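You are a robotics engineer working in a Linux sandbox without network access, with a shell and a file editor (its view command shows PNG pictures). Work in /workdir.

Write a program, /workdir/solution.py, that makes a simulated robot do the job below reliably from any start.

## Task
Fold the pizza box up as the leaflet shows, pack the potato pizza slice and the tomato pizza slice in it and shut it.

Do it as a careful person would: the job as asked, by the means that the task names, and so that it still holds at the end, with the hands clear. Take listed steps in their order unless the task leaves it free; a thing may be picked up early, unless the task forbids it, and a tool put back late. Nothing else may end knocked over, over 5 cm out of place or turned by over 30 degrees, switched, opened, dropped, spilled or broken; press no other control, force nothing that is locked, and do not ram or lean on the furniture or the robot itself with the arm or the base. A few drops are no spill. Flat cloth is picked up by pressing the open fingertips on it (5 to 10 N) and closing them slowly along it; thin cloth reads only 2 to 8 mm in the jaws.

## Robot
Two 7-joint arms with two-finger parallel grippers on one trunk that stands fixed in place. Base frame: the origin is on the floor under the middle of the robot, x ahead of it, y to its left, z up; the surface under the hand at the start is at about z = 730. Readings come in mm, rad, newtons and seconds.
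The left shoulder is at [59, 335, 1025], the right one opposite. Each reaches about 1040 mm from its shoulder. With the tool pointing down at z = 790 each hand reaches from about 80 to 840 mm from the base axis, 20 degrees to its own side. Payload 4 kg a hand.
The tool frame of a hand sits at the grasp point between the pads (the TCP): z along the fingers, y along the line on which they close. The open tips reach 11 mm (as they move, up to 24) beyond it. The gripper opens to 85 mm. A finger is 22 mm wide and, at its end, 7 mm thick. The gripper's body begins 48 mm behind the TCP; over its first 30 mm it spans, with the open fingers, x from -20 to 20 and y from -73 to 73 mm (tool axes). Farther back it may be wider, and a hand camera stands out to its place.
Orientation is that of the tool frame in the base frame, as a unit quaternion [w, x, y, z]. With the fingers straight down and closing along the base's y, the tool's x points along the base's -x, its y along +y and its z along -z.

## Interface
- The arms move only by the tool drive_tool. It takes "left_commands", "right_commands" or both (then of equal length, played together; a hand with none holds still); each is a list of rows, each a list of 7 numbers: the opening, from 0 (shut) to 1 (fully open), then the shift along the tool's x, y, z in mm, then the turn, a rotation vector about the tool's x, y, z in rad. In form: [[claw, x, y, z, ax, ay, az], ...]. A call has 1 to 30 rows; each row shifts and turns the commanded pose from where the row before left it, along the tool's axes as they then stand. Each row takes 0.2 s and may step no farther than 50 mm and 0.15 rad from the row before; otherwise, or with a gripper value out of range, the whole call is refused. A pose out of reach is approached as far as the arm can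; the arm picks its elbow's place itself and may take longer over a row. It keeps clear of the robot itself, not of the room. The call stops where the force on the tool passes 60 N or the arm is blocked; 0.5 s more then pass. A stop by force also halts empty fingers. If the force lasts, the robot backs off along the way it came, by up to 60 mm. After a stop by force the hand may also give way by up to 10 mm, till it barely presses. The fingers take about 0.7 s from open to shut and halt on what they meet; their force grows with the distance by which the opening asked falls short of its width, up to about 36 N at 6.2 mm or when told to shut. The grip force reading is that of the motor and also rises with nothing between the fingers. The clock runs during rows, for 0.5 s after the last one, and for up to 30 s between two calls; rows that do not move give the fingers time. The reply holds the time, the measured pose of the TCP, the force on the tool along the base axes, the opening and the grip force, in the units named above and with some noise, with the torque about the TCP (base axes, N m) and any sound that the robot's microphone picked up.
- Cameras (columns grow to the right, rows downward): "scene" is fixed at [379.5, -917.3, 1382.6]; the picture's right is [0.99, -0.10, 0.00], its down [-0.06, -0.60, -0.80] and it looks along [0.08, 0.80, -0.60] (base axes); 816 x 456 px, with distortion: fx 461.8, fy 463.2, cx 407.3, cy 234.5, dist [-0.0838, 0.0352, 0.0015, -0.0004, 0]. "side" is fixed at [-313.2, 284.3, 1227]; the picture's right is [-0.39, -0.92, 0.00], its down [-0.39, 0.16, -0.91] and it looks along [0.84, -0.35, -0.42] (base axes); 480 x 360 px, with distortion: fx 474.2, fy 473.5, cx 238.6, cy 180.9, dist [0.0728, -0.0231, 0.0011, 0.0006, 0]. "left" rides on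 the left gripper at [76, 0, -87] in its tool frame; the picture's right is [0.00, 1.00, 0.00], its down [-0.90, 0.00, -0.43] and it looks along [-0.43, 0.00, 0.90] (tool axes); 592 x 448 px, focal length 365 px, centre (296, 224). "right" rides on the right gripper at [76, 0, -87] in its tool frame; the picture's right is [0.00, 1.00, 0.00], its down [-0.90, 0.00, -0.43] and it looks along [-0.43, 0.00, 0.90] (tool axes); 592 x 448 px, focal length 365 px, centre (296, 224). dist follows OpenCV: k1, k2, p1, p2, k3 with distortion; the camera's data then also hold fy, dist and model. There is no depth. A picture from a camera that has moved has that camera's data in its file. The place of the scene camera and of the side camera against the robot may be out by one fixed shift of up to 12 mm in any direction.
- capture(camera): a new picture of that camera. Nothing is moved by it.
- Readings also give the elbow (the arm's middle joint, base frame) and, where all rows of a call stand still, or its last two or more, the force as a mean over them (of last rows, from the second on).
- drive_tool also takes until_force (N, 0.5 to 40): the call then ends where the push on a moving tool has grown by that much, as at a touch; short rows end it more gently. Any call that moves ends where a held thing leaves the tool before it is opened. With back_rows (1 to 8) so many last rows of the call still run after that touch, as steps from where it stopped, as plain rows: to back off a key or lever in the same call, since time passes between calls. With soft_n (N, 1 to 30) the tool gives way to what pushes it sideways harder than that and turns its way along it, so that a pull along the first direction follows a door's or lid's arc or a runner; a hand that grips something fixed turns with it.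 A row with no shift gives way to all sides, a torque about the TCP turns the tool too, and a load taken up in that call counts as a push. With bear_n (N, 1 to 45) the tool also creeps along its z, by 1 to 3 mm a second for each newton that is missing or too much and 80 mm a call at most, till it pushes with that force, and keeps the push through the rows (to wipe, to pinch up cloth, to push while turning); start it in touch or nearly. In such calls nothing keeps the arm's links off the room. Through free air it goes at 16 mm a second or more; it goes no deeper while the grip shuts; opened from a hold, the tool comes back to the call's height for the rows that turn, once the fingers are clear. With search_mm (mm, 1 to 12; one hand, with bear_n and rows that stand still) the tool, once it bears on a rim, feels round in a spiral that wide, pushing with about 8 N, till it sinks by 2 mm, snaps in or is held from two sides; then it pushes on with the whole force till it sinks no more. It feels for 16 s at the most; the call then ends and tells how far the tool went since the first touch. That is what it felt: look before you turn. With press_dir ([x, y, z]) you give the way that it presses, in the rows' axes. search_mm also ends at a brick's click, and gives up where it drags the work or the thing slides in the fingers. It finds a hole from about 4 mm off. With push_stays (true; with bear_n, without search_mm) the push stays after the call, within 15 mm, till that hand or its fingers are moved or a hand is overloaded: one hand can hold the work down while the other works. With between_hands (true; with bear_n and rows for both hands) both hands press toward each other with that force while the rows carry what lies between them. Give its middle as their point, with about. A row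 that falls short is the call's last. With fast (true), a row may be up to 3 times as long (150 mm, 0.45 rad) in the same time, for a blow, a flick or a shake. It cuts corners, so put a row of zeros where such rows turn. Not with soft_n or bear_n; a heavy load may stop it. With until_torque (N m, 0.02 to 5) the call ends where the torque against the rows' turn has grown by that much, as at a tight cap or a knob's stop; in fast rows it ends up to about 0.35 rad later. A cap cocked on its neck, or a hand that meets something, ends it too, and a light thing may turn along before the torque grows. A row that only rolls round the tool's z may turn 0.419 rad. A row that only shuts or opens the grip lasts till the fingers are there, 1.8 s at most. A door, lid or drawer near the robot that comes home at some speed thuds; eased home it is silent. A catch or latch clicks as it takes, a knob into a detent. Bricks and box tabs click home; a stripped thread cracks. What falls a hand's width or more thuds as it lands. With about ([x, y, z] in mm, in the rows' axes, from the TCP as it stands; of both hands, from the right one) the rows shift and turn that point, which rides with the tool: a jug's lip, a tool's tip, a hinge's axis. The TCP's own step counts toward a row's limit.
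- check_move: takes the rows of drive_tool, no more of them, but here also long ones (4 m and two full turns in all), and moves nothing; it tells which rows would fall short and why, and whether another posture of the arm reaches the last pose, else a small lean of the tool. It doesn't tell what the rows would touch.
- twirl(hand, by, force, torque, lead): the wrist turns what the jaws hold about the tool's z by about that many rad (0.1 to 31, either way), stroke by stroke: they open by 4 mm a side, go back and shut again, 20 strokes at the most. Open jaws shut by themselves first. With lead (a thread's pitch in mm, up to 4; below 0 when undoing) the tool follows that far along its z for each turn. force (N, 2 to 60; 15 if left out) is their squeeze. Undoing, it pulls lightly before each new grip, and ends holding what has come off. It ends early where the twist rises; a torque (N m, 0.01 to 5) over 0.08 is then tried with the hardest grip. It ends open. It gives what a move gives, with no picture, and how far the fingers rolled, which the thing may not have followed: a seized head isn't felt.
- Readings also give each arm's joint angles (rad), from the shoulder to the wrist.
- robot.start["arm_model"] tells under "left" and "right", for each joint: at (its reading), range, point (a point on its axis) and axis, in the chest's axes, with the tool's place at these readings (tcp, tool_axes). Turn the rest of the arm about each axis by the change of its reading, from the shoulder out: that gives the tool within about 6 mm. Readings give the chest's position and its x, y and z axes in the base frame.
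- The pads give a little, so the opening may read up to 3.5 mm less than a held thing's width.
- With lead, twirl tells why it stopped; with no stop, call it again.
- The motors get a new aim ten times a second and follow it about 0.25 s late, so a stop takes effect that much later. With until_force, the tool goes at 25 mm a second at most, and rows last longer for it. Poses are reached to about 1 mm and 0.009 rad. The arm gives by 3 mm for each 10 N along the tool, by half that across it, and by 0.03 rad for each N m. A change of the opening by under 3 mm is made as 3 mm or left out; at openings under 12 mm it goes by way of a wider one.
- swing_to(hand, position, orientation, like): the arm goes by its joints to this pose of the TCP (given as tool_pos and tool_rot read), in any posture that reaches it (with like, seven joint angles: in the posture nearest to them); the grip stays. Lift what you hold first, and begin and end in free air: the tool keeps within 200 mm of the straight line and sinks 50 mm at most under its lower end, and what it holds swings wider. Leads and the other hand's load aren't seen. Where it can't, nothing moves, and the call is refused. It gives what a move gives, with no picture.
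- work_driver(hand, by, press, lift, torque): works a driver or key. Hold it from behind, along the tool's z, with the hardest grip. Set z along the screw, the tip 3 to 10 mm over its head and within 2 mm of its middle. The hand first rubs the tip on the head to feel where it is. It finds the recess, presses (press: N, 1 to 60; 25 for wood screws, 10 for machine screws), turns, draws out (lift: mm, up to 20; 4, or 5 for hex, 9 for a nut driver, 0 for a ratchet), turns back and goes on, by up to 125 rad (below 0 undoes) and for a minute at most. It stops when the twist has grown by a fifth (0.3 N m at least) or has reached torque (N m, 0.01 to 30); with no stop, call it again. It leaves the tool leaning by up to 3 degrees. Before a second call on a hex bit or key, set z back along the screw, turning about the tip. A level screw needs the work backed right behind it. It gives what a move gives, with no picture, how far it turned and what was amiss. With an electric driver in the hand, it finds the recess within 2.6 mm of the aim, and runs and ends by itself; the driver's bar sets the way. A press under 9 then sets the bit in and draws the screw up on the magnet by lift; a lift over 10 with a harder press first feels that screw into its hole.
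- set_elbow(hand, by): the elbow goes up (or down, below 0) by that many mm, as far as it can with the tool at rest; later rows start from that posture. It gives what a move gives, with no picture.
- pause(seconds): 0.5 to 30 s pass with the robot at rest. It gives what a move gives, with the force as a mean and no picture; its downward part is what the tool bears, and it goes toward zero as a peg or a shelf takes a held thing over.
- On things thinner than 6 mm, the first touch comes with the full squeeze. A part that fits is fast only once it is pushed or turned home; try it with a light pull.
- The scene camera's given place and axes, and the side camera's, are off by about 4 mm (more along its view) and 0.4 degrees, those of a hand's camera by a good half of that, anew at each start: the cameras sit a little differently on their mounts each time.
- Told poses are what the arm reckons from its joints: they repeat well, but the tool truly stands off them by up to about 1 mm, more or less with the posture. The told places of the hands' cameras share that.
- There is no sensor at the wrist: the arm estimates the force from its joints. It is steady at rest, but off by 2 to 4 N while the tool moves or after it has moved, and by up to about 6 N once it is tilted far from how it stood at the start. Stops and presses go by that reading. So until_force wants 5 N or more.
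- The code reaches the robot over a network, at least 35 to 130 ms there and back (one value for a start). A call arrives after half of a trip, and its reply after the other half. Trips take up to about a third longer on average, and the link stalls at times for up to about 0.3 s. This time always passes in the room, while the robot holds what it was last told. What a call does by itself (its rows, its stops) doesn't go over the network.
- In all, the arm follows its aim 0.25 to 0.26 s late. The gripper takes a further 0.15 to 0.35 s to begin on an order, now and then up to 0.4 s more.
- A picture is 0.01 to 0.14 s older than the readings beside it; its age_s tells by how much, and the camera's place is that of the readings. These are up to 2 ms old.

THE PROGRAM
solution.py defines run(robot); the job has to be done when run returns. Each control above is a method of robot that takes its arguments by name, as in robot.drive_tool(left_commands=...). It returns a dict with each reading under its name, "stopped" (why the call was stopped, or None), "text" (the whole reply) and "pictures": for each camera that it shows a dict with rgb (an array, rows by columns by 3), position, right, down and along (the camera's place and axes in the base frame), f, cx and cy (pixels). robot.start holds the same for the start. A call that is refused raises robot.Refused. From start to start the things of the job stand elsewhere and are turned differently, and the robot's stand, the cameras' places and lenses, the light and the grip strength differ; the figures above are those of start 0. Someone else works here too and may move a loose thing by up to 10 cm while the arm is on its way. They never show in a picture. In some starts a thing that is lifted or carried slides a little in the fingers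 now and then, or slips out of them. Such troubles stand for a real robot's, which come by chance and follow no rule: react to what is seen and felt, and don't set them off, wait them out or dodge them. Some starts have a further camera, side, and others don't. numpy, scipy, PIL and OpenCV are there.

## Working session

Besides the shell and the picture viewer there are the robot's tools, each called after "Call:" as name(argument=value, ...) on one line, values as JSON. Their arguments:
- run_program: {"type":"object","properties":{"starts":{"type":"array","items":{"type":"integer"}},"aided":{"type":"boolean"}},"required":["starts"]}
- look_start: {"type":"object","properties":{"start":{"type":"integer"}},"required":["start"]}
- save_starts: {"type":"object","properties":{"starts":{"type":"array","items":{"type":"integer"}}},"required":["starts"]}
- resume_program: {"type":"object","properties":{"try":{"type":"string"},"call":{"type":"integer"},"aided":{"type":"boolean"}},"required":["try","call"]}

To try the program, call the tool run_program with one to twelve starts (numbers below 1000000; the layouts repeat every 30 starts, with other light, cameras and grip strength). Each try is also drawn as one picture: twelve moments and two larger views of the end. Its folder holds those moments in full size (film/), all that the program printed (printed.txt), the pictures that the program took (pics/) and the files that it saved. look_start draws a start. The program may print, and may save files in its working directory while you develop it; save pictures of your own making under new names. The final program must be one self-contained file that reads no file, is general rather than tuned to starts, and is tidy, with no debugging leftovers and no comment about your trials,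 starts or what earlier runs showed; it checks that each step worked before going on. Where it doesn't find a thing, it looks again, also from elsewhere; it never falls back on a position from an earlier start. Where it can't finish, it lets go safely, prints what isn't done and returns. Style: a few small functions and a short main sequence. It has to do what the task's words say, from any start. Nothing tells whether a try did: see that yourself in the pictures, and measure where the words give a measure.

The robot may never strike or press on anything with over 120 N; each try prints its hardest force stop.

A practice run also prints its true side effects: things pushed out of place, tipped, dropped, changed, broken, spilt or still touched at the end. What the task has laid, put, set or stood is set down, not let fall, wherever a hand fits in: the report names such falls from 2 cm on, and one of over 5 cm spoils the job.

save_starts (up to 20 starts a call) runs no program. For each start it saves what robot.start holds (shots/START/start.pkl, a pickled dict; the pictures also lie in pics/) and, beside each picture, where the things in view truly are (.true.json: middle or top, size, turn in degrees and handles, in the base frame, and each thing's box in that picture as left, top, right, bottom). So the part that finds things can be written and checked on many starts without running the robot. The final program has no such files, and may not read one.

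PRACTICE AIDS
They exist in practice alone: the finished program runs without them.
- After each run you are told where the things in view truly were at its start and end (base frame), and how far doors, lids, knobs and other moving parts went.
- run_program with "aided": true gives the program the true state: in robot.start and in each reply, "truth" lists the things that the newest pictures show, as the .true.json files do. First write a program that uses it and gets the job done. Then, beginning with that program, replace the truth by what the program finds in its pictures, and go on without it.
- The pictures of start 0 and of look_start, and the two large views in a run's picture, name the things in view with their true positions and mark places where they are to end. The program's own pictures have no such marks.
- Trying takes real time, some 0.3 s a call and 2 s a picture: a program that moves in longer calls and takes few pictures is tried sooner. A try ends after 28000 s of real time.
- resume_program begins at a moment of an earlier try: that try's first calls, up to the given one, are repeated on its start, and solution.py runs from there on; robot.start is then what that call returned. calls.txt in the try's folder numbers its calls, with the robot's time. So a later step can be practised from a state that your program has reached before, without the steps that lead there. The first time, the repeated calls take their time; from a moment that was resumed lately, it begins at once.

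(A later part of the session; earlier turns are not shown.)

```bash
cd /workdir && ls && cat src/e_slices.py && cat src/f_main.py && cat build && cat sl
```

```text
build
core.py
dev.py
dry.py
dv.py
final_v1.py
final_v2.py
ik.py
layouts.py
lg
lib0.py
lib1.py
main0.py
main1.py
mont.py
pics
reach_main.py
rect.py
rep.py
runs
shots
sl
sm
solution.py
src
src_v2
start0
steps1.py
steps1_v39.py
t.py
t1.py
t10.py
t11.py
t12.py
t13.py
t14.py
t15.py
t16.py
t17.py
t18.py
t19.py
t2.py
t20.py
t21.py
t22.py
t23.py
t24.py
t25.py
t26.py
t27.py
t28.py
t29.py
t3.py
t30.py
t31.py
t4.py
t5.py
t6.py
t7.py
t8.py
t9.py
truth.py
tv.py
v
x1.py
x10.par
x10.py
x11.py
x2.py
x3.py
x4.py
x5.py
x6.py
x7.py
x8.py
x9.par
x9.py


# ---------------------------------------------------------------- seeing the slices

SLICE = vec(130, 52)
TOPPING = vec(116, 48)
ON_TABLE, ON_BOARD = 22.0, 34.0  # heights of a slice's topping
TOPS = np.arange(ON_TABLE, 90, 12)
ALL_ROUND = range(0, 360, 3)
FINE = 2.0
PATCH = 80.0
SURE = 0.42  # the least score that counts as a match of a slice's pattern


class Place:
    """The middle of a slice's top, and its axes: along the slice, across it and up."""

    def __init__(self, middle, axes):
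        self.middle, self.axes = middle, axes
        self.top, self.heading = middle[2] - TABLE, np.degrees(np.arctan2(axes[1, 0], axes[0, 0]))

    def points(self, offsets):
        return self.middle + offsets @ self.axes.T

    def grid(self, radius=PATCH):
        steps = np.arange(-radius, radius + 1, FINE)
        return self.points(np.dstack(np.meshgrid(steps, steps, [0.0], indexing="ij")))

    def level_at(self, top):
        return level(self.middle, top, self.heading)

    def varied(self, rises, tilts):
        return [Place(self.middle + rise * Z, self.axes @ turn((roll, pitch, 0), 1))
                for rise, roll, pitch in product(rises, tilts, tilts)]


def level(middle, top, heading=0.0):
    return Place(vec(*middle[:2], TABLE + top), turn(Z, heading))


def oblong(size):
    return (np.abs(level((0, 0), 0).grid()[..., :2]) <= size / 2).all(axis=2)


def sauce(view, points, least=2.0):
    return sample((view.red > least).astype(np.float32), view.project(points))


def potato(view, points):
    """One for pale yellow, minus one for the darker board round it."""
    dim = view.green < 0.65 * cv2.dilate(view.green, np.ones((25, 25)))
    pale = (view.red > 0.3) & (view.red < 1.3) & (view.blue < 0) & ~dim
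    board = (view.red > 1.3) | (dim & (view.red > 0.3))
    return sample(pale - board.astype(np.float32), view.project(points))


def detail(view, points):
    """The fine pattern of light and dark, whatever the lighting."""
    scale = view.focal / max(view.camera()[0][2] - points[..., 2].mean(), 50)
    shade = sample(cv2.GaussianBlur(np.log(view.green + 10), (0, 0), scale), view.project(points))
    return np.tanh((shade - cv2.GaussianBlur(shade, (0, 0), 2.5)) / 0.06)


def from_above(views, feature, points):
    clear = [sample(view.clear.astype(np.float32), view.project(points)) for view in views]
    return (sum(part * feature(view, points) for part, view in zip(clear, views))
            / np.maximum(sum(clear), 1))


def match(views, stencils, places, radius, turns=ALL_ROUND):
    """The best score of a stencil for each feature in the planes of these places, and its place."""
    best = (-np.inf, None)
    for place in places:
        points = place.grid(radius)
        images = [from_above(views, feature, points) for feature in stencils]
        for angle in turns:
            spin = cv2.getRotationMatrix2D((PATCH / FINE,) * 2, angle, 1)
            score = sum(cv2.filter2D(image, -1, cv2.warpAffine(stencil, spin, stencil.shape),
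                                     borderType=cv2.BORDER_CONSTANT)
                        for image, stencil in zip(images, stencils.values()))
            cell = np.unravel_index(score.argmax(), score.shape)
            if score[cell] > best[0]:
                best = (score[cell], Place(points[cell], place.axes @ turn(Z, angle)))
    return best


def pattern_at(view, place):
    """The stencil for the detail of the slice that a view shows at this place."""
    pattern = from_above([view], detail, place.grid())
    pattern = (pattern - pattern[oblong(SLICE).any(axis=1)].mean(axis=0)) * oblong(SLICE - 2)
    return pattern / (np.sum(pattern ** 2) + 1)


class Slice:
    """A slice, found on the board by its colour and known by its pattern from then on.

    redness tells how much a reddish top speaks for or against this slice.
    """

    def __init__(self, views, colour, redness, middle, radius):
        inside, band = oblong(TOPPING), oblong(TOPPING + 20) & ~oblong(TOPPING)
        outline = {colour: inside / inside.sum() - band / band.sum()}
        near = match(views, outline, [level(middle, ON_BOARD)], radius)[1]
        (self.score, self.place), view = max(
            ((match([view], outline, [near], 90), view) for view in views), key=lambda found: found[0][0])
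        self.stencils = {detail: pattern_at(view, self.place),
                         partial(sauce, least=1.75): redness * inside / inside.sum()}
        self.in_hand, self.slid = None, 0.0

    def find(self, views, places, radius, turns=ALL_ROUND):
        score, place = match(views, self.stencils, places, radius, turns)
        if score > SURE:
            self.place = place
        return score > SURE

    def find_level(self, views, radius, tops=TOPS):
        return self.find(views, map(self.place.level_at, tops), radius)

    def find_close_to(self, views, place):
        """Climb from a place to the height and tilt that match best."""
        for _ in range(3):
            place = match(views, self.stencils, place.varied((-4, 0, 4), (-5, 0, 5)), PATCH, (-2, 0, 2))[1]
        return self.find(views, [place], PATCH, [0])

    def find_tilted(self, views):
        """Search for it propped on something, close to where it was last known to be."""
        places = self.place.level_at(0).varied(TOPS, range(-30, 31, 15))
        turns = [angle + flip for angle in range(-30, 31, 3) for flip in (0, 180)]
        return self.find_close_to(views, match(views, self.stencils, places, 110, turns)[1])

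    def corners(self, box):
        """The corners of its top in the box frame."""
        origin, frame = box.frame()
        outline = np.array([(*(SLICE / 2 * (a, b)), 0) for a in (1, -1) for b in (1, -1)])
        return (self.place.points(outline) - origin) @ frame


def find_slices(hands, views):
    """The potato slice and the tomato slice, which lie side by side on their board."""
    for views in chain([views], sweeps(hands)):
        red = Slice(views, sauce, 0.3, (500, 0), 600)
        yellow = Slice(views, potato, -1.5, red.place.middle, 160)
        if red.score > 0.3 and yellow.score > 0.8:
            return yellow, red
    raise Trouble("the slices are nowhere to be seen")


# ---------------------------------------------------------------- packing

ROOMY = 68.0  # an opening that clears a slice
LOOSE = 57.0  # an opening just wider than a slice
SNUG = 47.5  # an opening that holds a slice and leaves no dent
BITE = 19.0  # how far the fingertips reach down a slice's sides
CARRY = 70.0
GRASP = upright(0, 0, 10)  # the tool's axes in those of a slice


def gripping(place, down, width):
    """The left hand's fingertips this far down the sides of a slice at this place."""
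    axes = place.axes @ GRASP
    return place.points(-down * Z) - tip_reach(width) * axes[:, 2], axes, width


def over(place, up, width):
    """The left hand's fingertips over a place, this high over the table."""
    return gripping(place.level_at(up), 0, width)


def facing(place, heading=30):
    """The place, its ends swapped if that brings it nearer to a heading that suits the left wrist."""
    return Place(place.middle, place.axes @ turn(Z, 180 * (abs(wrap(place.heading - heading)) > 90)))


def held_place(hands):
    """The place of a slice that the left hand holds as it took it."""
    position, axes = hands.pose(L)
    frame = axes @ GRASP.T
    return Place(position + tip_reach(SNUG) * axes[:, 2] + BITE * frame[:, 2], frame)


def holding(hands, piece):
    """Whether the slice is seen or felt in the fingers; notes how far it slid or where it fell."""
    held = held_place(hands)
    score, place = match([hands.look(L)], piece.in_hand, held.varied(range(0, -17, -2), [0]), PATCH,
                         range(-9, 10, 3))
    if score > SURE:
        piece.slid = (held.middle - place.middle) @ held.axes[:, 2]
    elif hands.grip(L) < 1.3:
        piece.place = held
    return piece.place is not held


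def locate(hands, piece):
    """Look for a slice where it was last known to be, else all over the table; two views of it."""
    def from_near(up):
        place, views = facing(piece.place), []
        for aside in 40, -40:
            hands.travel({L: [over(Place(place.points(vec(20, aside, 0)), place.axes), up, ROOMY)]})
            views.append(hands.look(L))
        return views if piece.find_level(views, 240) or piece.find_tilted(views) else None

    views = from_near(190) or from_near(260)
    for wide_views in () if views else sweeps(hands):
        views = piece.find_level(wide_views, 600, (ON_TABLE, ON_BOARD)) and from_near(210)
        if views:
            break
    if not views:
        raise Trouble("a slice is nowhere to be seen")
    return views


def pick(hands, piece):
    """Close in on a slice, see that it is still there, and lift it; whether it is held well."""
    expected = facing(piece.place)
    hands.travel({L: [over(expected, 130, ROOMY), gripping(expected, -26, ROOMY)]})
    views = [hands.look(L)]
    if (not (piece.find(views, [piece.place], 110) or piece.find_close_to(views, piece.place))
            or np.linalg.norm(piece.place.middle - expected.middle) > 20):
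        return False
    place = piece.place = facing(piece.place, expected.heading)
    hands.move({L: [gripping(place, down, ROOMY) for down in (-12, BITE)]}, 12)
    for width in LOOSE, SNUG:
        hands.move({L: [gripping(place, BITE, width)] * 5})
    piece.in_hand, piece.slid = {detail: pattern_at(hands.look(L), held_place(hands))}, 0.0
    hands.travel({L: [gripping(place, 0, SNUG), over(place, max(CARRY, place.top + 10), SNUG)]}, 15)
    return holding(hands, piece) and piece.slid < 5


def bring(hands, piece, waypoint, step):
    """Move the held slice; whether it got there."""
    for _ in range(4):
        with suppress(Blocked):
            hands.move({L: [waypoint]}, step, carrying=True)
            hands.sync(L, loaded=True)
            return True
        if not holding(hands, piece):
            break
    return False


def set_down(hands, piece):
    """Lower the held slice to its place, looking on the way how it sits in the fingers."""
    place = piece.place
    if (bring(hands, piece, over(place, max(CARRY, place.top + 10), SNUG), 25)
            and bring(hands, piece, gripping(place, -8 - piece.slid, SNUG), 8) and holding(hands, piece)):
        bring(hands, piece, gripping(place, BITE - 1 - piece.slid, SNUG), 8)


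def let_go(hands):
    (position, axes, _), held = hands.aim[L], held_place(hands)
    hands.travel({L: [(position, axes, LOOSE)] * 3 + [gripping(held, -40, LOOSE), over(held, 130, LOOSE)]}, 20)


def watch(hands, box):
    """The box as the right hand's camera shows it now, or None."""
    views = [hands.look(R)]
    for guess in (lambda: box, lambda: find_box(box, views)):
        seen = best_fit(guess(), views, [{}])
        if misfit(seen, views) < 0.07:
            return box if np.linalg.norm((seen.place() - box.place()) * (1, 1, 2)) < 8 else seen
    return None


def carry(hands, box, piece, side):
    """Bring the held slice to its half of the box, following the box if it has been moved."""
    for _ in range(3):
        middle = placed_points(box.place()[None], [(35 * side, 3)])[0, 0]
        slot = level(middle, CARD + ON_TABLE, box["yaw"] + 270)
        if not bring(hands, piece, over(slot, CARRY, SNUG), 25):
            return
        seen = watch(hands, box)
        if seen is box:
            piece.place = slot
            return
        box = seen or box


def lies_in(box, piece, side):
    """Whether a slice lies flat in its half of the box, clear of where the lid's edges go."""
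    corners = piece.corners(box) * (side, 1, 1)
    return np.all(corners > (-4, -78, 0)) and np.all(corners < (78, 88, 40))


def pack(hands, box, piece, side):
    for attempt in range(8):
        views = locate(hands, piece)
        if lies_in(box, piece, side):
            return box
        if attempt:
            piece.find_tilted(views)
        try:
            if pick(hands, piece):
                carry(hands, box, piece, side)
        except Blocked:
            back_off(hands)
        if piece.in_hand:
            if holding(hands, piece):
                set_down(hands, piece)
            let_go(hands)
            piece.in_hand = None
        box = inspect(hands, box)
    raise Trouble("a slice does not stay in the box")


# ---------------------------------------------------------------- the job

def back_off(hands):
    """Loosen any pinch and lift both hands straight up."""
    for hand in END:
        position, axes, width = hands.aim[hand]
        if 1 < hands.width(hand) < 30:
            width = hands.width(hand) + 20
        above = vec(*position[:2], max(position[2] + 60, TABLE + 190))
        try:
            hands.travel({hand: [(position, axes, width)] * 3 + [(above, axes, width)]}, 20)
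        except Blocked:
            pass


def ensure(hands, box, what, action, done, guesses):
    """Repeat a step until a look at the box shows that it has worked."""
    for _ in range(4):
        if done(box):
            break
        try:
            action(hands, box)
        except Blocked:
            back_off(hands)
        box = inspect(hands, box, guesses)
    if not done(box):
        raise Trouble(what)
    return box


def angles(name, *values):
    return [{name: value} for value in values]


def fold_tray(hands, box):
    for sx in (1, -1):
        box = ensure(hands, box, "a side is not up", partial(raise_side, sx=sx),
                     lambda box: box["side", sx] > 60, angles(("side", sx), 73, 50, 30, 15, 0))
    for hand in (R, L):
        near, far = (("ear", sx, END[hand]) for sx in (1, -1))
        box = ensure(hands, box, "an ear is not folded in", partial(fold_ears, hand=hand),
                     lambda box: min(box[near], box[far]) >= 55,
                     [{near: a, far: b} for a in (86, 40, 0) for b in (86, 40, 0)])
    box = ensure(hands, box, "the inner wall is not creased", crease_inner_wall,
                 lambda box: box["inner"] > 60, angles("inner", 76, 50, 30, 14, 0))
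    locked = {"front": 90, "top": 85, "inner": 95, ("side", 1): 89, ("side", -1): 89}
    return ensure(hands, box, "the front wall is not locked", fold_front,
                  lambda box: box["front"] > 80,
                  [locked] + [{"front": a, "top": b} for a in (8, 30, 52) for b in (0, 30)])


def fold_front(hands, box):
    raise_front_wall(hands, box)
    roll_inner_wall(hands, box)
    seat_tabs(hands, box)


def fold_lid(hands, box):
    box = ensure(hands, box, "the back wall is not raised", raise_back_wall,
                 lambda box: box["back"] > 25,
                 [{"back": a, "lid": b, "flap": 0} for a, b in ((38, 16), (22, 16), (5, 12), (0, 0))])
    for sx in (-1, 1):
        box = ensure(hands, box, "a wing of the lid is not folded", partial(fold_wing, sx=sx),
                     lambda box: box["wing", sx] > 83,
                     [{("wing", sx): a, "flap": b} for a in (87, 70, 35, 0) for b in (-20, -5)])
    return ensure(hands, box, "the lid's flap is not folded", fold_flap,
                  lambda box: box["flap"] > 42,
                  [{"flap": a, "back": b, "lid": c} for a in (59, 30, -5)
                   for b, c in ((27, 15), (20, 9), (38, 15))])


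def shut(hands, box):
    closed = {"back": 90, "lid": 91, "flap": 92, ("wing", 1): 89, ("wing", -1): 89}
    return ensure(hands, box, "the lid does not stay shut", shut_lid,
                  lambda box: box["back"] + box["lid"] > 171,
                  [closed, {"back": 86, "lid": 78, "flap": -6}]
                  + [{"back": a, "lid": b} for a, b in ((88, 75), (60, 50), (45, 35), (32, 16))])


def run(robot):
    hands = Hands(robot)
    todo = ["fold the tray", "fold the lid", "pack the potato slice", "pack the tomato slice",
            "shut the box"]
    try:
        box, views = survey(hands)
        free = table_map(views)[0] | footprint(box, 10)
        slices = find_slices(hands, views)
        box = fold_tray(hands, calibrate(hands, make_room(hands, box, free, TRAY_STAGE)))
        todo.pop(0)
        box = fold_lid(hands, make_room(hands, box, free, LID_STAGE))
        todo.pop(0)
        for piece, side in zip(slices, (1, -1)):
            box = pack(hands, box, piece, side)
            todo.pop(0)
        shut(hands, box)
    except (Trouble, robot.Refused) as trouble:
        back_off(hands)
        print(f"Stopped: {trouble}. Not done: {', '.join(todo)}.")
#!/bin/bash
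cd /workdir; cat src/a_base.py src/b_vision.py src/c_motion.py src/c2_look.py src/d_steps.py $(ls src/e_*.py 2>/dev/null) src/f_main.py > core.py
if [ "$1" = final ]; then cp core.py solution.py; else cat core.py dev.py $1 > solution.py; fi
python3 -c "import ast;ast.parse(open('solution.py').read())"; python3 -m pyflakes core.py 2>/dev/null; wc -l core.py
#!/bin/bash
for f in runs/$1*/log.txt; do echo "# $f"; grep -v -E 'go_to_vie|sweeps|from_near|== watch same|^END' $f | sed -E 's/ ::.*//; s/\| [-0-9,]+$//' | cut -c1-130; done
```

```bash
cd /workdir && ./sl 087_start129 | sed -n '/== find/,$p' | grep -v -E 'let_go' | awk '/== (locate|pick|pack|lies_in|holding|carry|watch|find)|DROP|drop|Stopped|STOP|stopp/' | tail -80; ls runs/087_start129; cat x11.py; cat dev.py
```

```text
== find pic 56 call 248 0.66 pot at 585,200,34,-33,0,0 err -3,-2,-2,1
== find pic 57 call 250 0.61 pot at 583,199,34,-33,0,0 err -3,-4,-2,1
   ! stopped in row 5 (left hand): the held thing left the tool
#### DROP 0.17 at 560,125,820
== find pic 64 call 270 0.66 pot at 561,125,58,-14,0,0 err -3,-2,-2,0
== find pic 64 call 270 0.66 pot at 561,125,58,-14,0,0 err -3,-2,-2,0
== find pic 65 call 272 0.58 pot at 561,125,58,-14,0,0 err -3,-2,-2,0
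#### DROP 57 at 467,-172,819
== find pic 72 call 291 0.21 pot at 467,-171,147,66,0,-0 err 4,2,89,-2 TILT 28
== find pic 72 call 291 0.53 pot at 464,-187,49,66,-25,5 err -6,-1,-8,-2 TILT 28
== find pic 72 call 291 0.50 pot at 465,-186,51,65,-25,10 err -5,-0,-5,-3 TILT 28
== find pic 73 call 294 0.63 pot at 466,-184,52,65,-25,10 err -3,-0,-4,-3 TILT 28
   ! left hand OOR: row 1 (row 1: joint 4 at its end ; short by 5.0 mm and 0.0 rad) stopped in row 2 (left hand): the held thing l
== find pic 82 call 317 0.61 pot at 452,-228,22,80,0,0 err -6,-1,-5,0
== find pic 84 call 321 1.04 tom at 534,126,34,141,0,0 err 0,-2,-2,0
== find pic 85 call 323 1.01 tom at 534,126,34,141,0,0 err 0,-2,-2,0
#### DROP 0.37 at 526,-9,819
== find pic 92 call 342 0.81 tom at 528,-8,22,-175,0,0 err -2,-2,-2,-2
== find pic 92 call 342 0.83 tom at 530,-8,26,-175,0,-5 err 0,-1,2,-2
== find pic 93 call 344 0.68 tom at 581,1,26,-175,0,-5 err -1,0,2,-1
== find pic 97 call 351 0.74 tom at 616,9,22,-172,0,0 err -2,-0,-2,0
== find pic 97 call 351 0.80 tom at 616,9,18,-172,-10,5 err -4,-1,-6,0
== find pic 98 call 353 0.65 tom at 614,8,18,-172,-10,5 err -6,-1,-5,0
#### DROP 46 at 536,-195,820
== find pic 115 call 392 0.94 tom at 540,-185,22,-115,0,0 err -0,0,-2,1
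== find pic 115 call 392 1.00 tom at 540,-185,22,-115,0,0 err -0,0,-2,1
== find pic 116 call 394 1.00 tom at 540,-185,22,-115,0,0 err -0,0,-2,1
== find pic 125 call 424 0.39 tom at 477,-346,25,60,0,0 err -49,-10,-32,-1 TILT 28
== find pic 125 call 424 0.91 tom at 489,-297,62,-120,30,0 err 6,3,7,-1 TILT 28
== find pic 125 call 424 0.98 tom at 486,-307,45,-120,25,0 err -6,1,-11,-1 TILT 28
== find pic 126 call 428 0.97 tom at 487,-306,45,-120,25,0 err -4,1,-10,-1 TILT 28
== find pic 135 call 472 0.42 tom at 477,-346,25,60,0,0 err -50,-10,-32,-1 TILT 28
== find pic 135 call 472 0.95 tom at 490,-296,67,-118,30,1 err 7,3,12,1 TILT 28
== find pic 135 call 472 0.99 tom at 487,-306,44,-118,25,-0 err -5,1,-11,1 TILT 28
== find pic 136 call 476 0.99 tom at 487,-306,44,-118,25,-0 err -5,1,-11,1 TILT 28
== find pic 145 call 520 0.43 tom at 486,-326,22,-114,0,0 err -27,-9,-35,5 TILT 28
== find pic 145 call 520 0.94 tom at 489,-295,67,-117,30,3 err 7,3,12,2 TILT 28
== find pic 146 call 524 0.91 tom at 489,-295,67,-117,30,3 err 7,3,12,2 TILT 28
== find pic 154 call 561 0.38 tom at 488,-293,96,62,0,-1 err 2,5,39,1 TILT 28
== find pic 154 call 561 0.93 tom at 489,-296,65,-118,30,0 err 7,3,10,1 TILT 28
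== find pic 154 call 561 0.95 tom at 489,-296,66,-118,30,0 err 7,3,11,1 TILT 28
== find pic 155 call 565 0.96 tom at 489,-296,66,-118,30,0 err 7,3,11,1 TILT 28
calls.txt
film
film.png
log.txt
pics
printed.txt
solution.py
state.pkl
views.pkl

_bring=bring
_DROPS=[]
def bring(H,piece,waypoint,step):
    if _sys._getframe(1).f_code.co_name=='carry' and _DROPS:
        d=_DROPS.pop(0)
        if d is not None:
            p,A,w=H.aim[L]; n=np.linalg.norm(waypoint[0]-p); part=d if d<=1 else max(0,1-d/n)
            spin=Rotation.from_matrix(A.T@waypoint[1]).as_rotvec()
            q=(p+part*(waypoint[0]-p),A@Rotation.from_rotvec(part*spin).as_matrix())
            H.travel({L:[(*q,SNUG)]},25); H.travel({L:[(*q,60)]*3}); H.wait(1); _say('#### DROP',d,'at',_f(held_place(H).middle))
            piece.place=held_place(H); H.travel({L:[over(piece.place,130,60)]}); return False
    return _bring(H,piece,waypoint,step)
def resume(H,box,free,slices):
    try:
        for piece, side in zip(slices, (1, -1)):
            box = pack(H, box, piece, side)
    except Trouble as t: _say('TROUBLE',t)

_pack=pack
def pack(H,box,piece,side):
    g=np.random.default_rng(int(abs(piece.place.middle[0]*7+piece.place.middle[1]*13))+side+5)
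    _DROPS[:]=[round(g.uniform(0.08,0.4),2),round(g.uniform(35,135))] if side>0 else [round(g.uniform(0.08,0.4),2) if g.random()<.5 else round(g.uniform(100,150)),round(g.uniform(30,100))]
    return _pack(H,box,piece,side)


# ================================================================ dev wrapper
import pickle as _pk, sys as _sys, time as _tm, glob as _gl, traceback as _tb
_LOG=open('log.txt','w'); _T={}; _ANG={}; _S={'box':None,'pics':[],'t0':_tm.time(),'saved':{},'free':None}
def _say(*a): print(*a,file=_LOG,flush=True)
_SH={'left side':('side',-1),'right side':('side',1),'left front ear':('ear',-1,-1),'right front ear':('ear',1,-1),'left back ear':('ear',-1,1),'right back ear':('ear',1,1),'front wall':'front','wall top':'top','inner wall':'inner','back wall':'back','lid':'lid','left lid wing':('wing',-1),'right lid wing':('wing',1),'lid flap':'flap'}
def _nm(k): return k if isinstance(k,str) else k[0][0]+''.join('+' if v>0 else '-' for v in k[1:])
def _upd(r):
    for t in r.get('truth') or []: _T[t['name']]=t
def _tbox():
    if 'pizza box' not in _T: return None
    t=_T['pizza box']; return Box(*t['centre'][:2],t['yaw']%360).changed({v:_T['pizza box '+k]['now'] for k,v in _SH.items() if 'pizza box '+k in _T})
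_f=lambda v: ','.join(f'{x:.0f}' for x in v)
def _state():
    t=_tbox(); b=_S['box']
    if t is None or b is None: return ''
    o=_f(b.frame()[1].T[:2]@(t.frame()[0]-b.frame()[0]))+f",{wrap(t['yaw']-b['yaw']):.0f}"+(f" tilt{_T['pizza box']['tilt']}" if _T['pizza box']['tilt'] else '')
    for k in _SH.values():
        if abs(t[k]-_ANG.get(k,0))>1.9: o+=f" {_nm(k)}={t[k]:.0f}"; _ANG[k]=t[k]
    return o
class _Robot:
    def __init__(s,r): s._r=r; s.start=r.start; s.Refused=r.Refused; _upd(r.start); s.n=0
    def __getattr__(s,name):
        def call(**kw):
            r=getattr(s._r,name)(**kw); _upd(r); s.n+=1
            extra=[l for l in r['text'].split('\n') if not l.startswith(('clock','left_','right_','chest','left joints','right joints','stops so far','left joints','right joints'))]
            if name=='capture':
                P=r['pictures'][kw['camera']]; H=_S['hands']; h=kw['camera']
                _S['pics'].append(dict({k:v for k,v in P.items() if k!='rgb'},png=cv2.imencode('.png',P['rgb'][...,::-1])[1],hand=h,width=H.width(h) if h in END else 0,mount=H.mount[h].copy() if h in END else None,truth=dict(_T),box=_S['box'].state if _S['box'] else None,clock=H.reading['clock'],by=_sys._getframe(2).f_code.co_name,tool=H.pose(h) if h in END else None))
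            elif extra: _say('   !',*[e.split('; the commanded')[0].replace('out of reach, approached as far as the arm can','OOR').replace('(1 is at the shoulder)','') for e in extra])
            return r
        return call
_move=Hands.move
def _logged(s,paths,step=40.0,**kw):
    fr=_sys._getframe(1)
    if fr.f_code.co_name in ('travel','bring'): fr=fr.f_back
    try: return _move(s,paths,step,**kw)
    finally:
        b=_S['box'] or Box(0,0,0); c,B=b.frame(); o=f"[{s.reading['clock']:.0f}] {fr.f_code.co_name[:9]}:{fr.f_lineno-fr.f_code.co_firstlineno}"
        for h in paths:
            p,A=s.pose(h); o+=f" {h[0].upper()}({_f(B.T@(p+A[:,2]*tip_reach(s.width(h))-c))})"
            e=B.T@s.lag(h)
            if np.linalg.norm(e)>2.2: o+=f" e({_f(e)}) F({_f(B.T@vec(*s.reading[h+'_contact_force']))})"
            if s.width(h)>0.5: o+=f" w{s.width(h):.1f}"
            if 40<s.width(h)<60: o+=f" g{s.reading[h+'_gripper_force']:.1f}"
            if abs(s.reading[h+'_joint angles'][6])>2.9: o+=f" J7 {s.reading[h+'_joint angles'][6]:.2f}"
        _say(o,'|',_state())
Hands.move=_logged
_press=Hands.press
def _press2(s,h,*a): _press(s,h,*a); _say(f"   press {h} F({_f(s.force(h))})")
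Hands.press=_press2
_init=Hands.__init__
def _init2(s,robot): _init(s,robot); _S['hands']=s
Hands.__init__=_init2
_mis=misfit
def misfit(*a,**k):
    r=_mis(*a,**k); _S['support']=f'{r:.3f}'; return r
_S['support']=''
def _wrap(name):
    f=globals()[name]
    def g(*a,**k):
        r=f(*a,**k); b=r[0] if isinstance(r,tuple) else r; _S['box']=b; t=_tbox(); H=_S['hands']
        if name=='survey' and _S['free'] is None: _S['free']=table_map(r[1])[0]|footprint(b,10)
        _say(f"== {name} call {H.robot.n} pic {len(_S['pics'])} real {_tm.time()-_S['t0']:.0f} at {_f(b.place())} mis {_S['support']} err {_state()} ::",*[f"{_nm(q)}={b[q]:.0f}"+(f"/{t[q]:.0f}" if t else '') for q in PANELS if abs(b[q])>3 or (t and abs(t[q])>3)],'j7',*[round(H.reading[h+'_joint angles'][6],1) for h in END])
        _S['saved'][H.reading['clock'],H.robot.n]=dict(key=_key(H.reading),box=b.state,mount={h:m.copy() for h,m in H.mount.items()},free=_S['free'],slices=[dict(score=q.score,place=vec(*q.place.middle[:2],q.place.top,q.place.heading),st=list(q.stencils.values())) for q in _S.get('slices',())],opening={h:H.aim[h][2] for h in END})
        _pk.dump(_S['saved'],open('state.pkl','wb'))
        return r
    globals()[name]=g
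def _key(r): return vec(r['clock']/4,*r['left_tool_pos'],*r['right_tool_pos'])
for _n in ('survey','inspect','calibrate'): _wrap(_n)
_SN=('potato pizza slice','tomato pizza slice')
def _serr(q):
    n=_SN[_S['slices'].index(q)]; P=q.place; o=f"{n[:3]} at {_f([*P.middle[:2],P.top,*Rotation.from_matrix(P.axes).as_euler('ZYX',degrees=True)])}"; t=_T.get(n)
    if not t: return o
    a=t['yaw']+90; d=(P.points(-12*Z)-t['centre'])@turn(Z,a)
    return o+f" err {_f([*d,wrap(P.heading-a,180)])}"+(f" TILT {t['tilt']}" if t['tilt'] else '')
_fs=find_slices
def find_slices(*a):
    r=_S['slices']=_fs(*a); _say('== slices',*[f"{q.score:.2f} "+_serr(q) for q in r]); return r
_match=match
def match(*a,**k):
    r=_match(*a,**k); _S['score']=r[0]; return r
_find=Slice.find
def _find2(s,*a,**k):
    r=_find(s,*a,**k); _say(f"== find pic {len(_S['pics'])} call {_S['hands'].robot.n} {_S['score']:.2f}",_serr(s)); return r
Slice.find=_find2
_findt=Slice.find_tilted
def _findt2(s,*a,**k):
    t0=_tm.time(); r=_findt(s,*a,**k); _say(f"   (tilted, {_tm.time()-t0:.0f}s)"); return r
Slice.find_tilted=_findt2
_holding=holding
def holding(H,q):
    r=_holding(H,q); t=_T.get(_SN[_S['slices'].index(q)]); hp=held_place(H)
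    _say(f"== hold {r} {_S['score']:.2f} g{H.grip(L):.1f} slid {q.slid:.0f} rel",t and _f((vec(*t['centre'])-hp.points(-10*Z))@hp.axes)+f" t{t['tilt']}"); return r
_watch=watch
def watch(H,b):
    r=_watch(H,b); _say('== watch','same' if r is b else r and _f(r.place())); return r
_run=run
def run(robot):
    robot=_Robot(robot)
    try:
        if robot.start['clock']>0.01:
            k=_key(robot.start)
            for f in sorted(_gl.glob('/workdir/runs/*/state.pkl'))[::-1]:
                d=min(_pk.load(open(f,'rb')).values(),key=lambda d:np.abs(d['key']-k).max() if isinstance(d,dict) else 1e9)
                if isinstance(d,dict) and np.abs(d['key']-k).max()<1.5: break
            else: raise SystemExit('NO STATE')
            H=Hands(robot); H.mount=d['mount']; b=Box(0,0,0).changed(d['box']); _S['box']=b; _S['free']=d['free']; _say('resumed',f)
            for h in END: H.aim[h]=(*H.aim[h][:2],d['opening'][h])
            _S['slices']=[Slice.__new__(Slice) for q in d['slices']]
            for q,v in zip(_S['slices'],d['slices']): vars(q).update(v,place=level(v['place'],*v['place'][2:4]),in_hand=None,slid=0,stencils={detail:v['st'][0],partial(sauce,least=1.75):v['st'][1]})
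            resume(H,b,d['free'],_S['slices'])
        else: _run(robot)
    except Exception: _say(_tb.format_exc()); raise
    finally:
        _pk.dump(_S['pics'],open('views.pkl','wb'))
        if _tbox(): _say('END',' '.join(f"{_nm(k)}={_tbox()[k]:.0f}" for k in _SH.values()))
```

```bash
cd /workdir && ./sl 087_start129 | sed -n '/pic 116 call 394/,/pic 136 call 476/p' | grep -v -E 'pick:3' | cut -c1-150 | head -70; echo ......; ./sl 087_start101 | sed -n '/== find/,$p' | grep -E '== (find|hold|inspect)|DROP|!' | cut -c1-130 | tail -60
```

```text
== find pic 116 call 394 1.00 tom at 540,-185,22,-115,0,0 err -0,0,-2,1
[895] pick:9 L(-8,-168,2) w68.8 
[897] pick:11 L(-8,-168,2) w57.6 g0.1 
[898] pick:11 L(-9,-169,3) w48.4 g1.9 
[900] pick:13 L(-8,-168,69) w48.4 g0.7 
== hold True 0.77 g0.7 slid 0 rel 0,-0,-0 t0
   ! left hand OOR: row 5 (row 5: joint 4 at its end ; short by 21.0 mm and 0.017 rad)
[903] bring:9 L(-22,-66,70) w48.1 g0.7 
== hold True 0.82 g0.7 slid 0 rel 0,-0,-0 t0
   ! left hand OOR: row 1 (row 1: joint 4 at its end ; short by 20.0 mm and 0.017 rad)
[906] bring:9 L(-23,-63,70) w48.1 g0.9 
   ! left hand OOR: row 2 (row 2: joint 4 at its end ; short by 8.0 mm and 0.0 rad)
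[907] bring:9 L(-22,-57,65) w48.1 g1.6 
== hold True 0.84 g1.6 slid 0 rel -0,-0,1 t1
   ! left hand OOR: row 2 (row 2: joint 4 at its end ; short by 7.0 mm and 0.0 rad)
[909] bring:9 L(-22,-51,60) w48.1 g1.1 
   ! left hand OOR: row 6 (row 6: joint 4 at its end ; short by 20.0 mm and 0.0 rad)
   ! left hand OOR: row 1 (row 1: joint 4 at its end ; short by 8.0 mm and 0.017 rad)
[914] let_go:2 L(-19,-52,107) w57.2 g0.0 
   ! left hand OOR: row 2 (row 2: joint 4 at its end ; short by 38.0 mm and 0.07 rad)
== inspect call 418 pic 123 real 2120 at 448,-326,150 mis 0.007 err 0,-2,-0
   ! left hand OOR: row 1 (row 1: joint 4 at its end ; short by 25.0 mm and 0.017 rad)
   ! left hand OOR: row 1 (row 1: joint 4 at its end ; short by 29.0 mm and 0.017 rad)
== find pic 125 call 424 0.39 tom at 477,-346,25,60,0,0 err -49,-10,-32,-1 TILT 28
== find pic 125 call 424 0.91 tom at 489,-297,62,-120,30,0 err 6,3,7,-1 TILT 28
   (tilted, 28s)
== find pic 125 call 424 0.98 tom at 486,-307,45,-120,25,0 err -6,1,-11,-1 TILT 28
   (tilted, 28s)
   ! left hand OOR: row 1 (row 1: joint 4 at its end ; short by 34.0 mm and 0.052 rad)
   ! left hand OOR: row 1 (row 1: joint 4 at its end ; short by 27.0 mm and 0.122 rad)
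== find pic 126 call 428 0.97 tom at 487,-306,45,-120,25,0 err -4,1,-10,-1 TILT 28
   ! left hand OOR: row 1 (row 1: joint 4 at its end ; short by 8.0 mm and 0.035 rad)
   ! left hand OOR: row 1 (row 1: joint 4 at its end ; short by 6.0 mm and 0.017 rad)
[958] pick:9 L(-7,-59,134) w68.4 
   ! left hand OOR: row 1 (row 1: joint 4 at its end ; short by 31.0 mm and 0.105 rad)
   ! left hand OOR: row 1 (row 1: joint 4 at its end ; short by 30.0 mm and 0.105 rad)
   ! left hand OOR: row 1 (row 1: joint 4 at its end ; short by 29.0 mm and 0.105 rad)
   ! left hand OOR: row 1 (row 1: joint 4 at its end ; short by 27.0 mm and 0.105 rad)
   ! left hand OOR: row 1 (row 1: joint 4 at its end ; short by 26.0 mm and 0.087 rad)
[965] pick:11 L(-6,-57,109) w57.6 g0.0 
   ! left hand OOR: row 1 (row 1: joint 4 at its end ; short by 25.0 mm and 0.087 rad)
   ! left hand OOR: row 1 (row 1: joint 4 at its end ; short by 24.0 mm and 0.087 rad)
   ! left hand OOR: row 1 (row 1: joint 4 at its end ; short by 23.0 mm and 0.087 rad)
   ! left hand OOR: row 1 (row 1: joint 4 at its end ; short by 35.0 mm and 0.122 rad)
   ! left hand OOR: row 1 (row 1: joint 4 at its end ; short by 33.0 mm and 0.122 rad)
[973] pick:11 L(-4,-57,92) w47.5 g0.1 
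   ! left hand OOR: row 1 (row 1: joint 4 at its end ; short by 13.0 mm and 0.052 rad)
   ! left hand OOR: row 2 (row 2: joint 4 at its end ; short by 12.0 mm and 0.07 rad)
[976] pick:13 L(-9,-51,83) w47.5 g0.1 
== hold True 0.83 g0.1 slid 2 rel -10,-13,-47 t28
   ! left hand OOR: row 1 (row 1: joint 4 at its end ; short by 17.0 mm and 0.035 rad)
[978] bring:9 L(-10,-48,82) w47.5 g0.1 
== hold True 0.80 g0.1 slid 0 rel -6,-12,-47 t28
   ! left hand OOR: row 1 (row 1: joint 4 at its end ; short by 16.0 mm and 0.035 rad)
[980] bring:9 L(-10,-45,82) w47.5 g0.1 
   ! left hand OOR: row 2 (row 2: joint 4 at its end ; short by 8.0 mm and 0.017 rad)
[982] bring:9 L(-11,-41,76) w47.5 g0.2 
== hold True 0.76 g0.2 slid 2 rel 2,-12,-41 t28
   ! left hand OOR: row 2 (row 2: joint 4 at its end ; short by 7.0 mm and 0.017 rad)
[984] bring:9 L(-13,-37,70) w47.5 g0.0 
   ! left hand OOR: row 5 (row 5: joint 4 at its end ; short by 10.0 mm and 0.0 rad)
   ! left hand OOR: row 1 (row 1: joint 4 at its end ; short by 8.0 mm and 0.017 rad)
[990] let_go:2 L(-9,-37,107) w57.6 g0.1 
   ! left hand OOR: row 2 (row 2: joint 4 at its end ; short by 20.0 mm and 0.035 rad)
== inspect call 466 pic 133 real 2311 at 448,-326,150 mis 0.006 err 0,-2,0
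   ! left hand OOR: row 1 (row 1: joint 4 at its end ; short by 22.0 mm and 0.035 rad)
   ! left hand OOR: row 1 (row 1: joint 4 at its end ; short by 29.0 mm and 0.017 rad)
== find pic 135 call 472 0.42 tom at 477,-346,25,60,0,0 err -50,-10,-32,-1 TILT 28
== find pic 135 call 472 0.95 tom at 490,-296,67,-118,30,1 err 7,3,12,1 TILT 28
   (tilted, 26s)
......
#### DROP 0.13 at 557,240,819
== hold False 0.13 g0.1 slid 0 rel 2,-0,-112 t0
== inspect call 310 pic 79 real 1540 at 433,-170,179 mis 0.003 err 0,-0,-0
== find pic 81 call 314 0.75 tom at 557,241,34,72,0,0 err -0,-0,-2,-1
== find pic 81 call 314 0.78 tom at 556,239,30,72,5,5 err 3,-2,-6,-1
== find pic 82 call 316 0.75 tom at 557,237,30,-108,-5,-5 err 5,0,-6,-1
== hold True 0.84 g3.3 slid 2 rel 3,1,-2 t7
#### DROP 83 at 486,-93,820
== hold False 0.20 g0.1 slid 2 rel -37,0,-93 t28
== inspect call 331 pic 87 real 1702 at 433,-170,179 mis 0.003 err -0,-0,-0
== find pic 89 call 335 0.36 tom at 486,-94,147,86,-0,-0 err -37,2,91,-3 TILT 28
== find pic 89 call 335 0.77 tom at 483,-141,44,89,-25,3 err 5,-1,-11,0 TILT 28
== find pic 89 call 335 0.77 tom at 483,-138,49,89,-25,0 err 2,-0,-6,0 TILT 28
== find pic 90 call 337 0.91 tom at 483,-136,49,89,-25,0 err -0,-0,-5,0 TILT 28
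   ! stopped in row 5 (left hand): the held thing left the tool
== hold False 0.25 g0.1 slid 0 rel 2,-1,-37 t26
== hold False 0.22 g0.1 slid 0 rel 2,-1,-37 t26
== inspect call 349 pic 95 real 1897 at 429,-170,180 mis 0.004 err 0,-0,0
== find pic 97 call 353 0.40 tom at 482,-136,90,89,-0,-0 err 2,-1,35,-1 TILT 26
== find pic 97 call 353 0.88 tom at 484,-140,48,89,-25,5 err 1,-0,-6,-1 TILT 26
== find pic 97 call 353 0.88 tom at 484,-142,46,89,-25,-0 err 3,1,-8,-1 TILT 26
== find pic 98 call 355 0.93 tom at 484,-140,46,89,-25,-0 err 1,1,-7,-1 TILT 26
== hold True 0.15 g2.1 slid 0 rel -3,1,-2 t37
== hold True 0.14 g1.6 slid 0 rel -2,2,-3 t38
== hold True 0.70 g2.0 slid 14 rel -3,1,-6 t31
== inspect call 376 pic 107 real 2061 at 420,-179,179 mis 0.005 err 1,-0,-0
== find pic 109 call 380 0.37 tom at 484,-140,46,89,-25,-0 err -12,5,-6,0 TILT 26
== find pic 109 call 380 0.87 tom at 478,-154,46,89,-25,0 err 2,-1,-7,0 TILT 26
== find pic 109 call 380 0.82 tom at 480,-153,48,-90,25,0 err 0,1,-5,1 TILT 26
== find pic 110 call 382 0.92 tom at 480,-153,48,90,-25,-0 err 0,1,-5,1 TILT 26
== hold True 0.16 g1.6 slid 0 rel -2,2,-5 t38
== hold True 0.17 g1.9 slid 0 rel -2,1,-5 t37
== hold True 0.82 g2.1 slid 14 rel -4,2,-10 t29
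== inspect call 403 pic 119 real 2239 at 415,-189,180 mis 0.006 err 0,-0,0
== find pic 121 call 407 0.37 tom at 480,-153,48,90,-25,-0 err -8,5,-5,1 TILT 26
== find pic 121 call 407 0.88 tom at 474,-161,49,90,-25,0 err 1,-1,-4,1 TILT 26
== find pic 121 call 407 0.88 tom at 474,-160,51,90,-25,0 err -0,-1,-2,1 TILT 26
== find pic 122 call 409 0.87 tom at 476,-160,51,90,-25,0 err -0,1,-2,1 TILT 26
== hold True 0.19 g2.0 slid 0 rel -3,2,-6 t37
== hold True 0.17 g2.3 slid 0 rel -3,1,-7 t38
== hold True 0.74 g1.7 slid 14 rel -5,2,-10 t31
== inspect call 430 pic 131 real 2394 at 411,-198,180 mis 0.006 err 1,-1,0
== find pic 133 call 434 0.37 tom at 476,-160,51,90,-25,0 err -10,4,-2,1 TILT 26
== find pic 133 call 434 0.85 tom at 470,-170,48,89,-25,1 err 1,-1,-5,-0 TILT 26
== find pic 133 call 434 0.86 tom at 470,-168,51,89,-25,-0 err -1,-1,-2,-0 TILT 26
== find pic 134 call 436 0.91 tom at 472,-168,51,89,-25,-0 err -1,1,-2,-0 TILT 26
== hold True 0.18 g2.1 slid 0 rel -5,2,-7 t36
== hold True 0.18 g2.2 slid 0 rel -4,2,-7 t36
== hold True 0.70 g2.4 slid 15 rel -6,1,-8 t31
   ! left hand OOR: row 6 (row 6: joint 4 at its end ; short by 9.0 mm and 0.0 rad)
== inspect call 458 pic 143 real 2539 at 407,-207,178 mis 0.006 err 1,-1,-0
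== find pic 145 call 462 0.38 tom at 472,-168,51,89,-25,-0 err -13,4,-2,1 TILT 25
== find pic 145 call 462 0.86 tom at 467,-180,51,89,-25,-0 err -1,0,-2,1 TILT 25
== find pic 145 call 462 0.81 tom at 467,-183,46,-92,25,-1 err 1,-0,-7,-0 TILT 25
== find pic 146 call 464 0.91 tom at 467,-183,46,88,-25,1 err 1,-0,-7,-0 TILT 25
== hold True 0.19 g4.1 slid 0 rel 1,3,3 t26
== hold True 0.17 g2.2 slid 0 rel -1,2,1 t38
== hold True 0.67 g2.4 slid 14 rel -1,2,-5 t31
   ! left hand OOR: row 5 (row 5: joint 4 at its end ; short by 10.0 mm and 0.0 rad)
== inspect call 486 pic 155 real 2711 at 401,-215,178 mis 0.007 err 0,-0,-0
```

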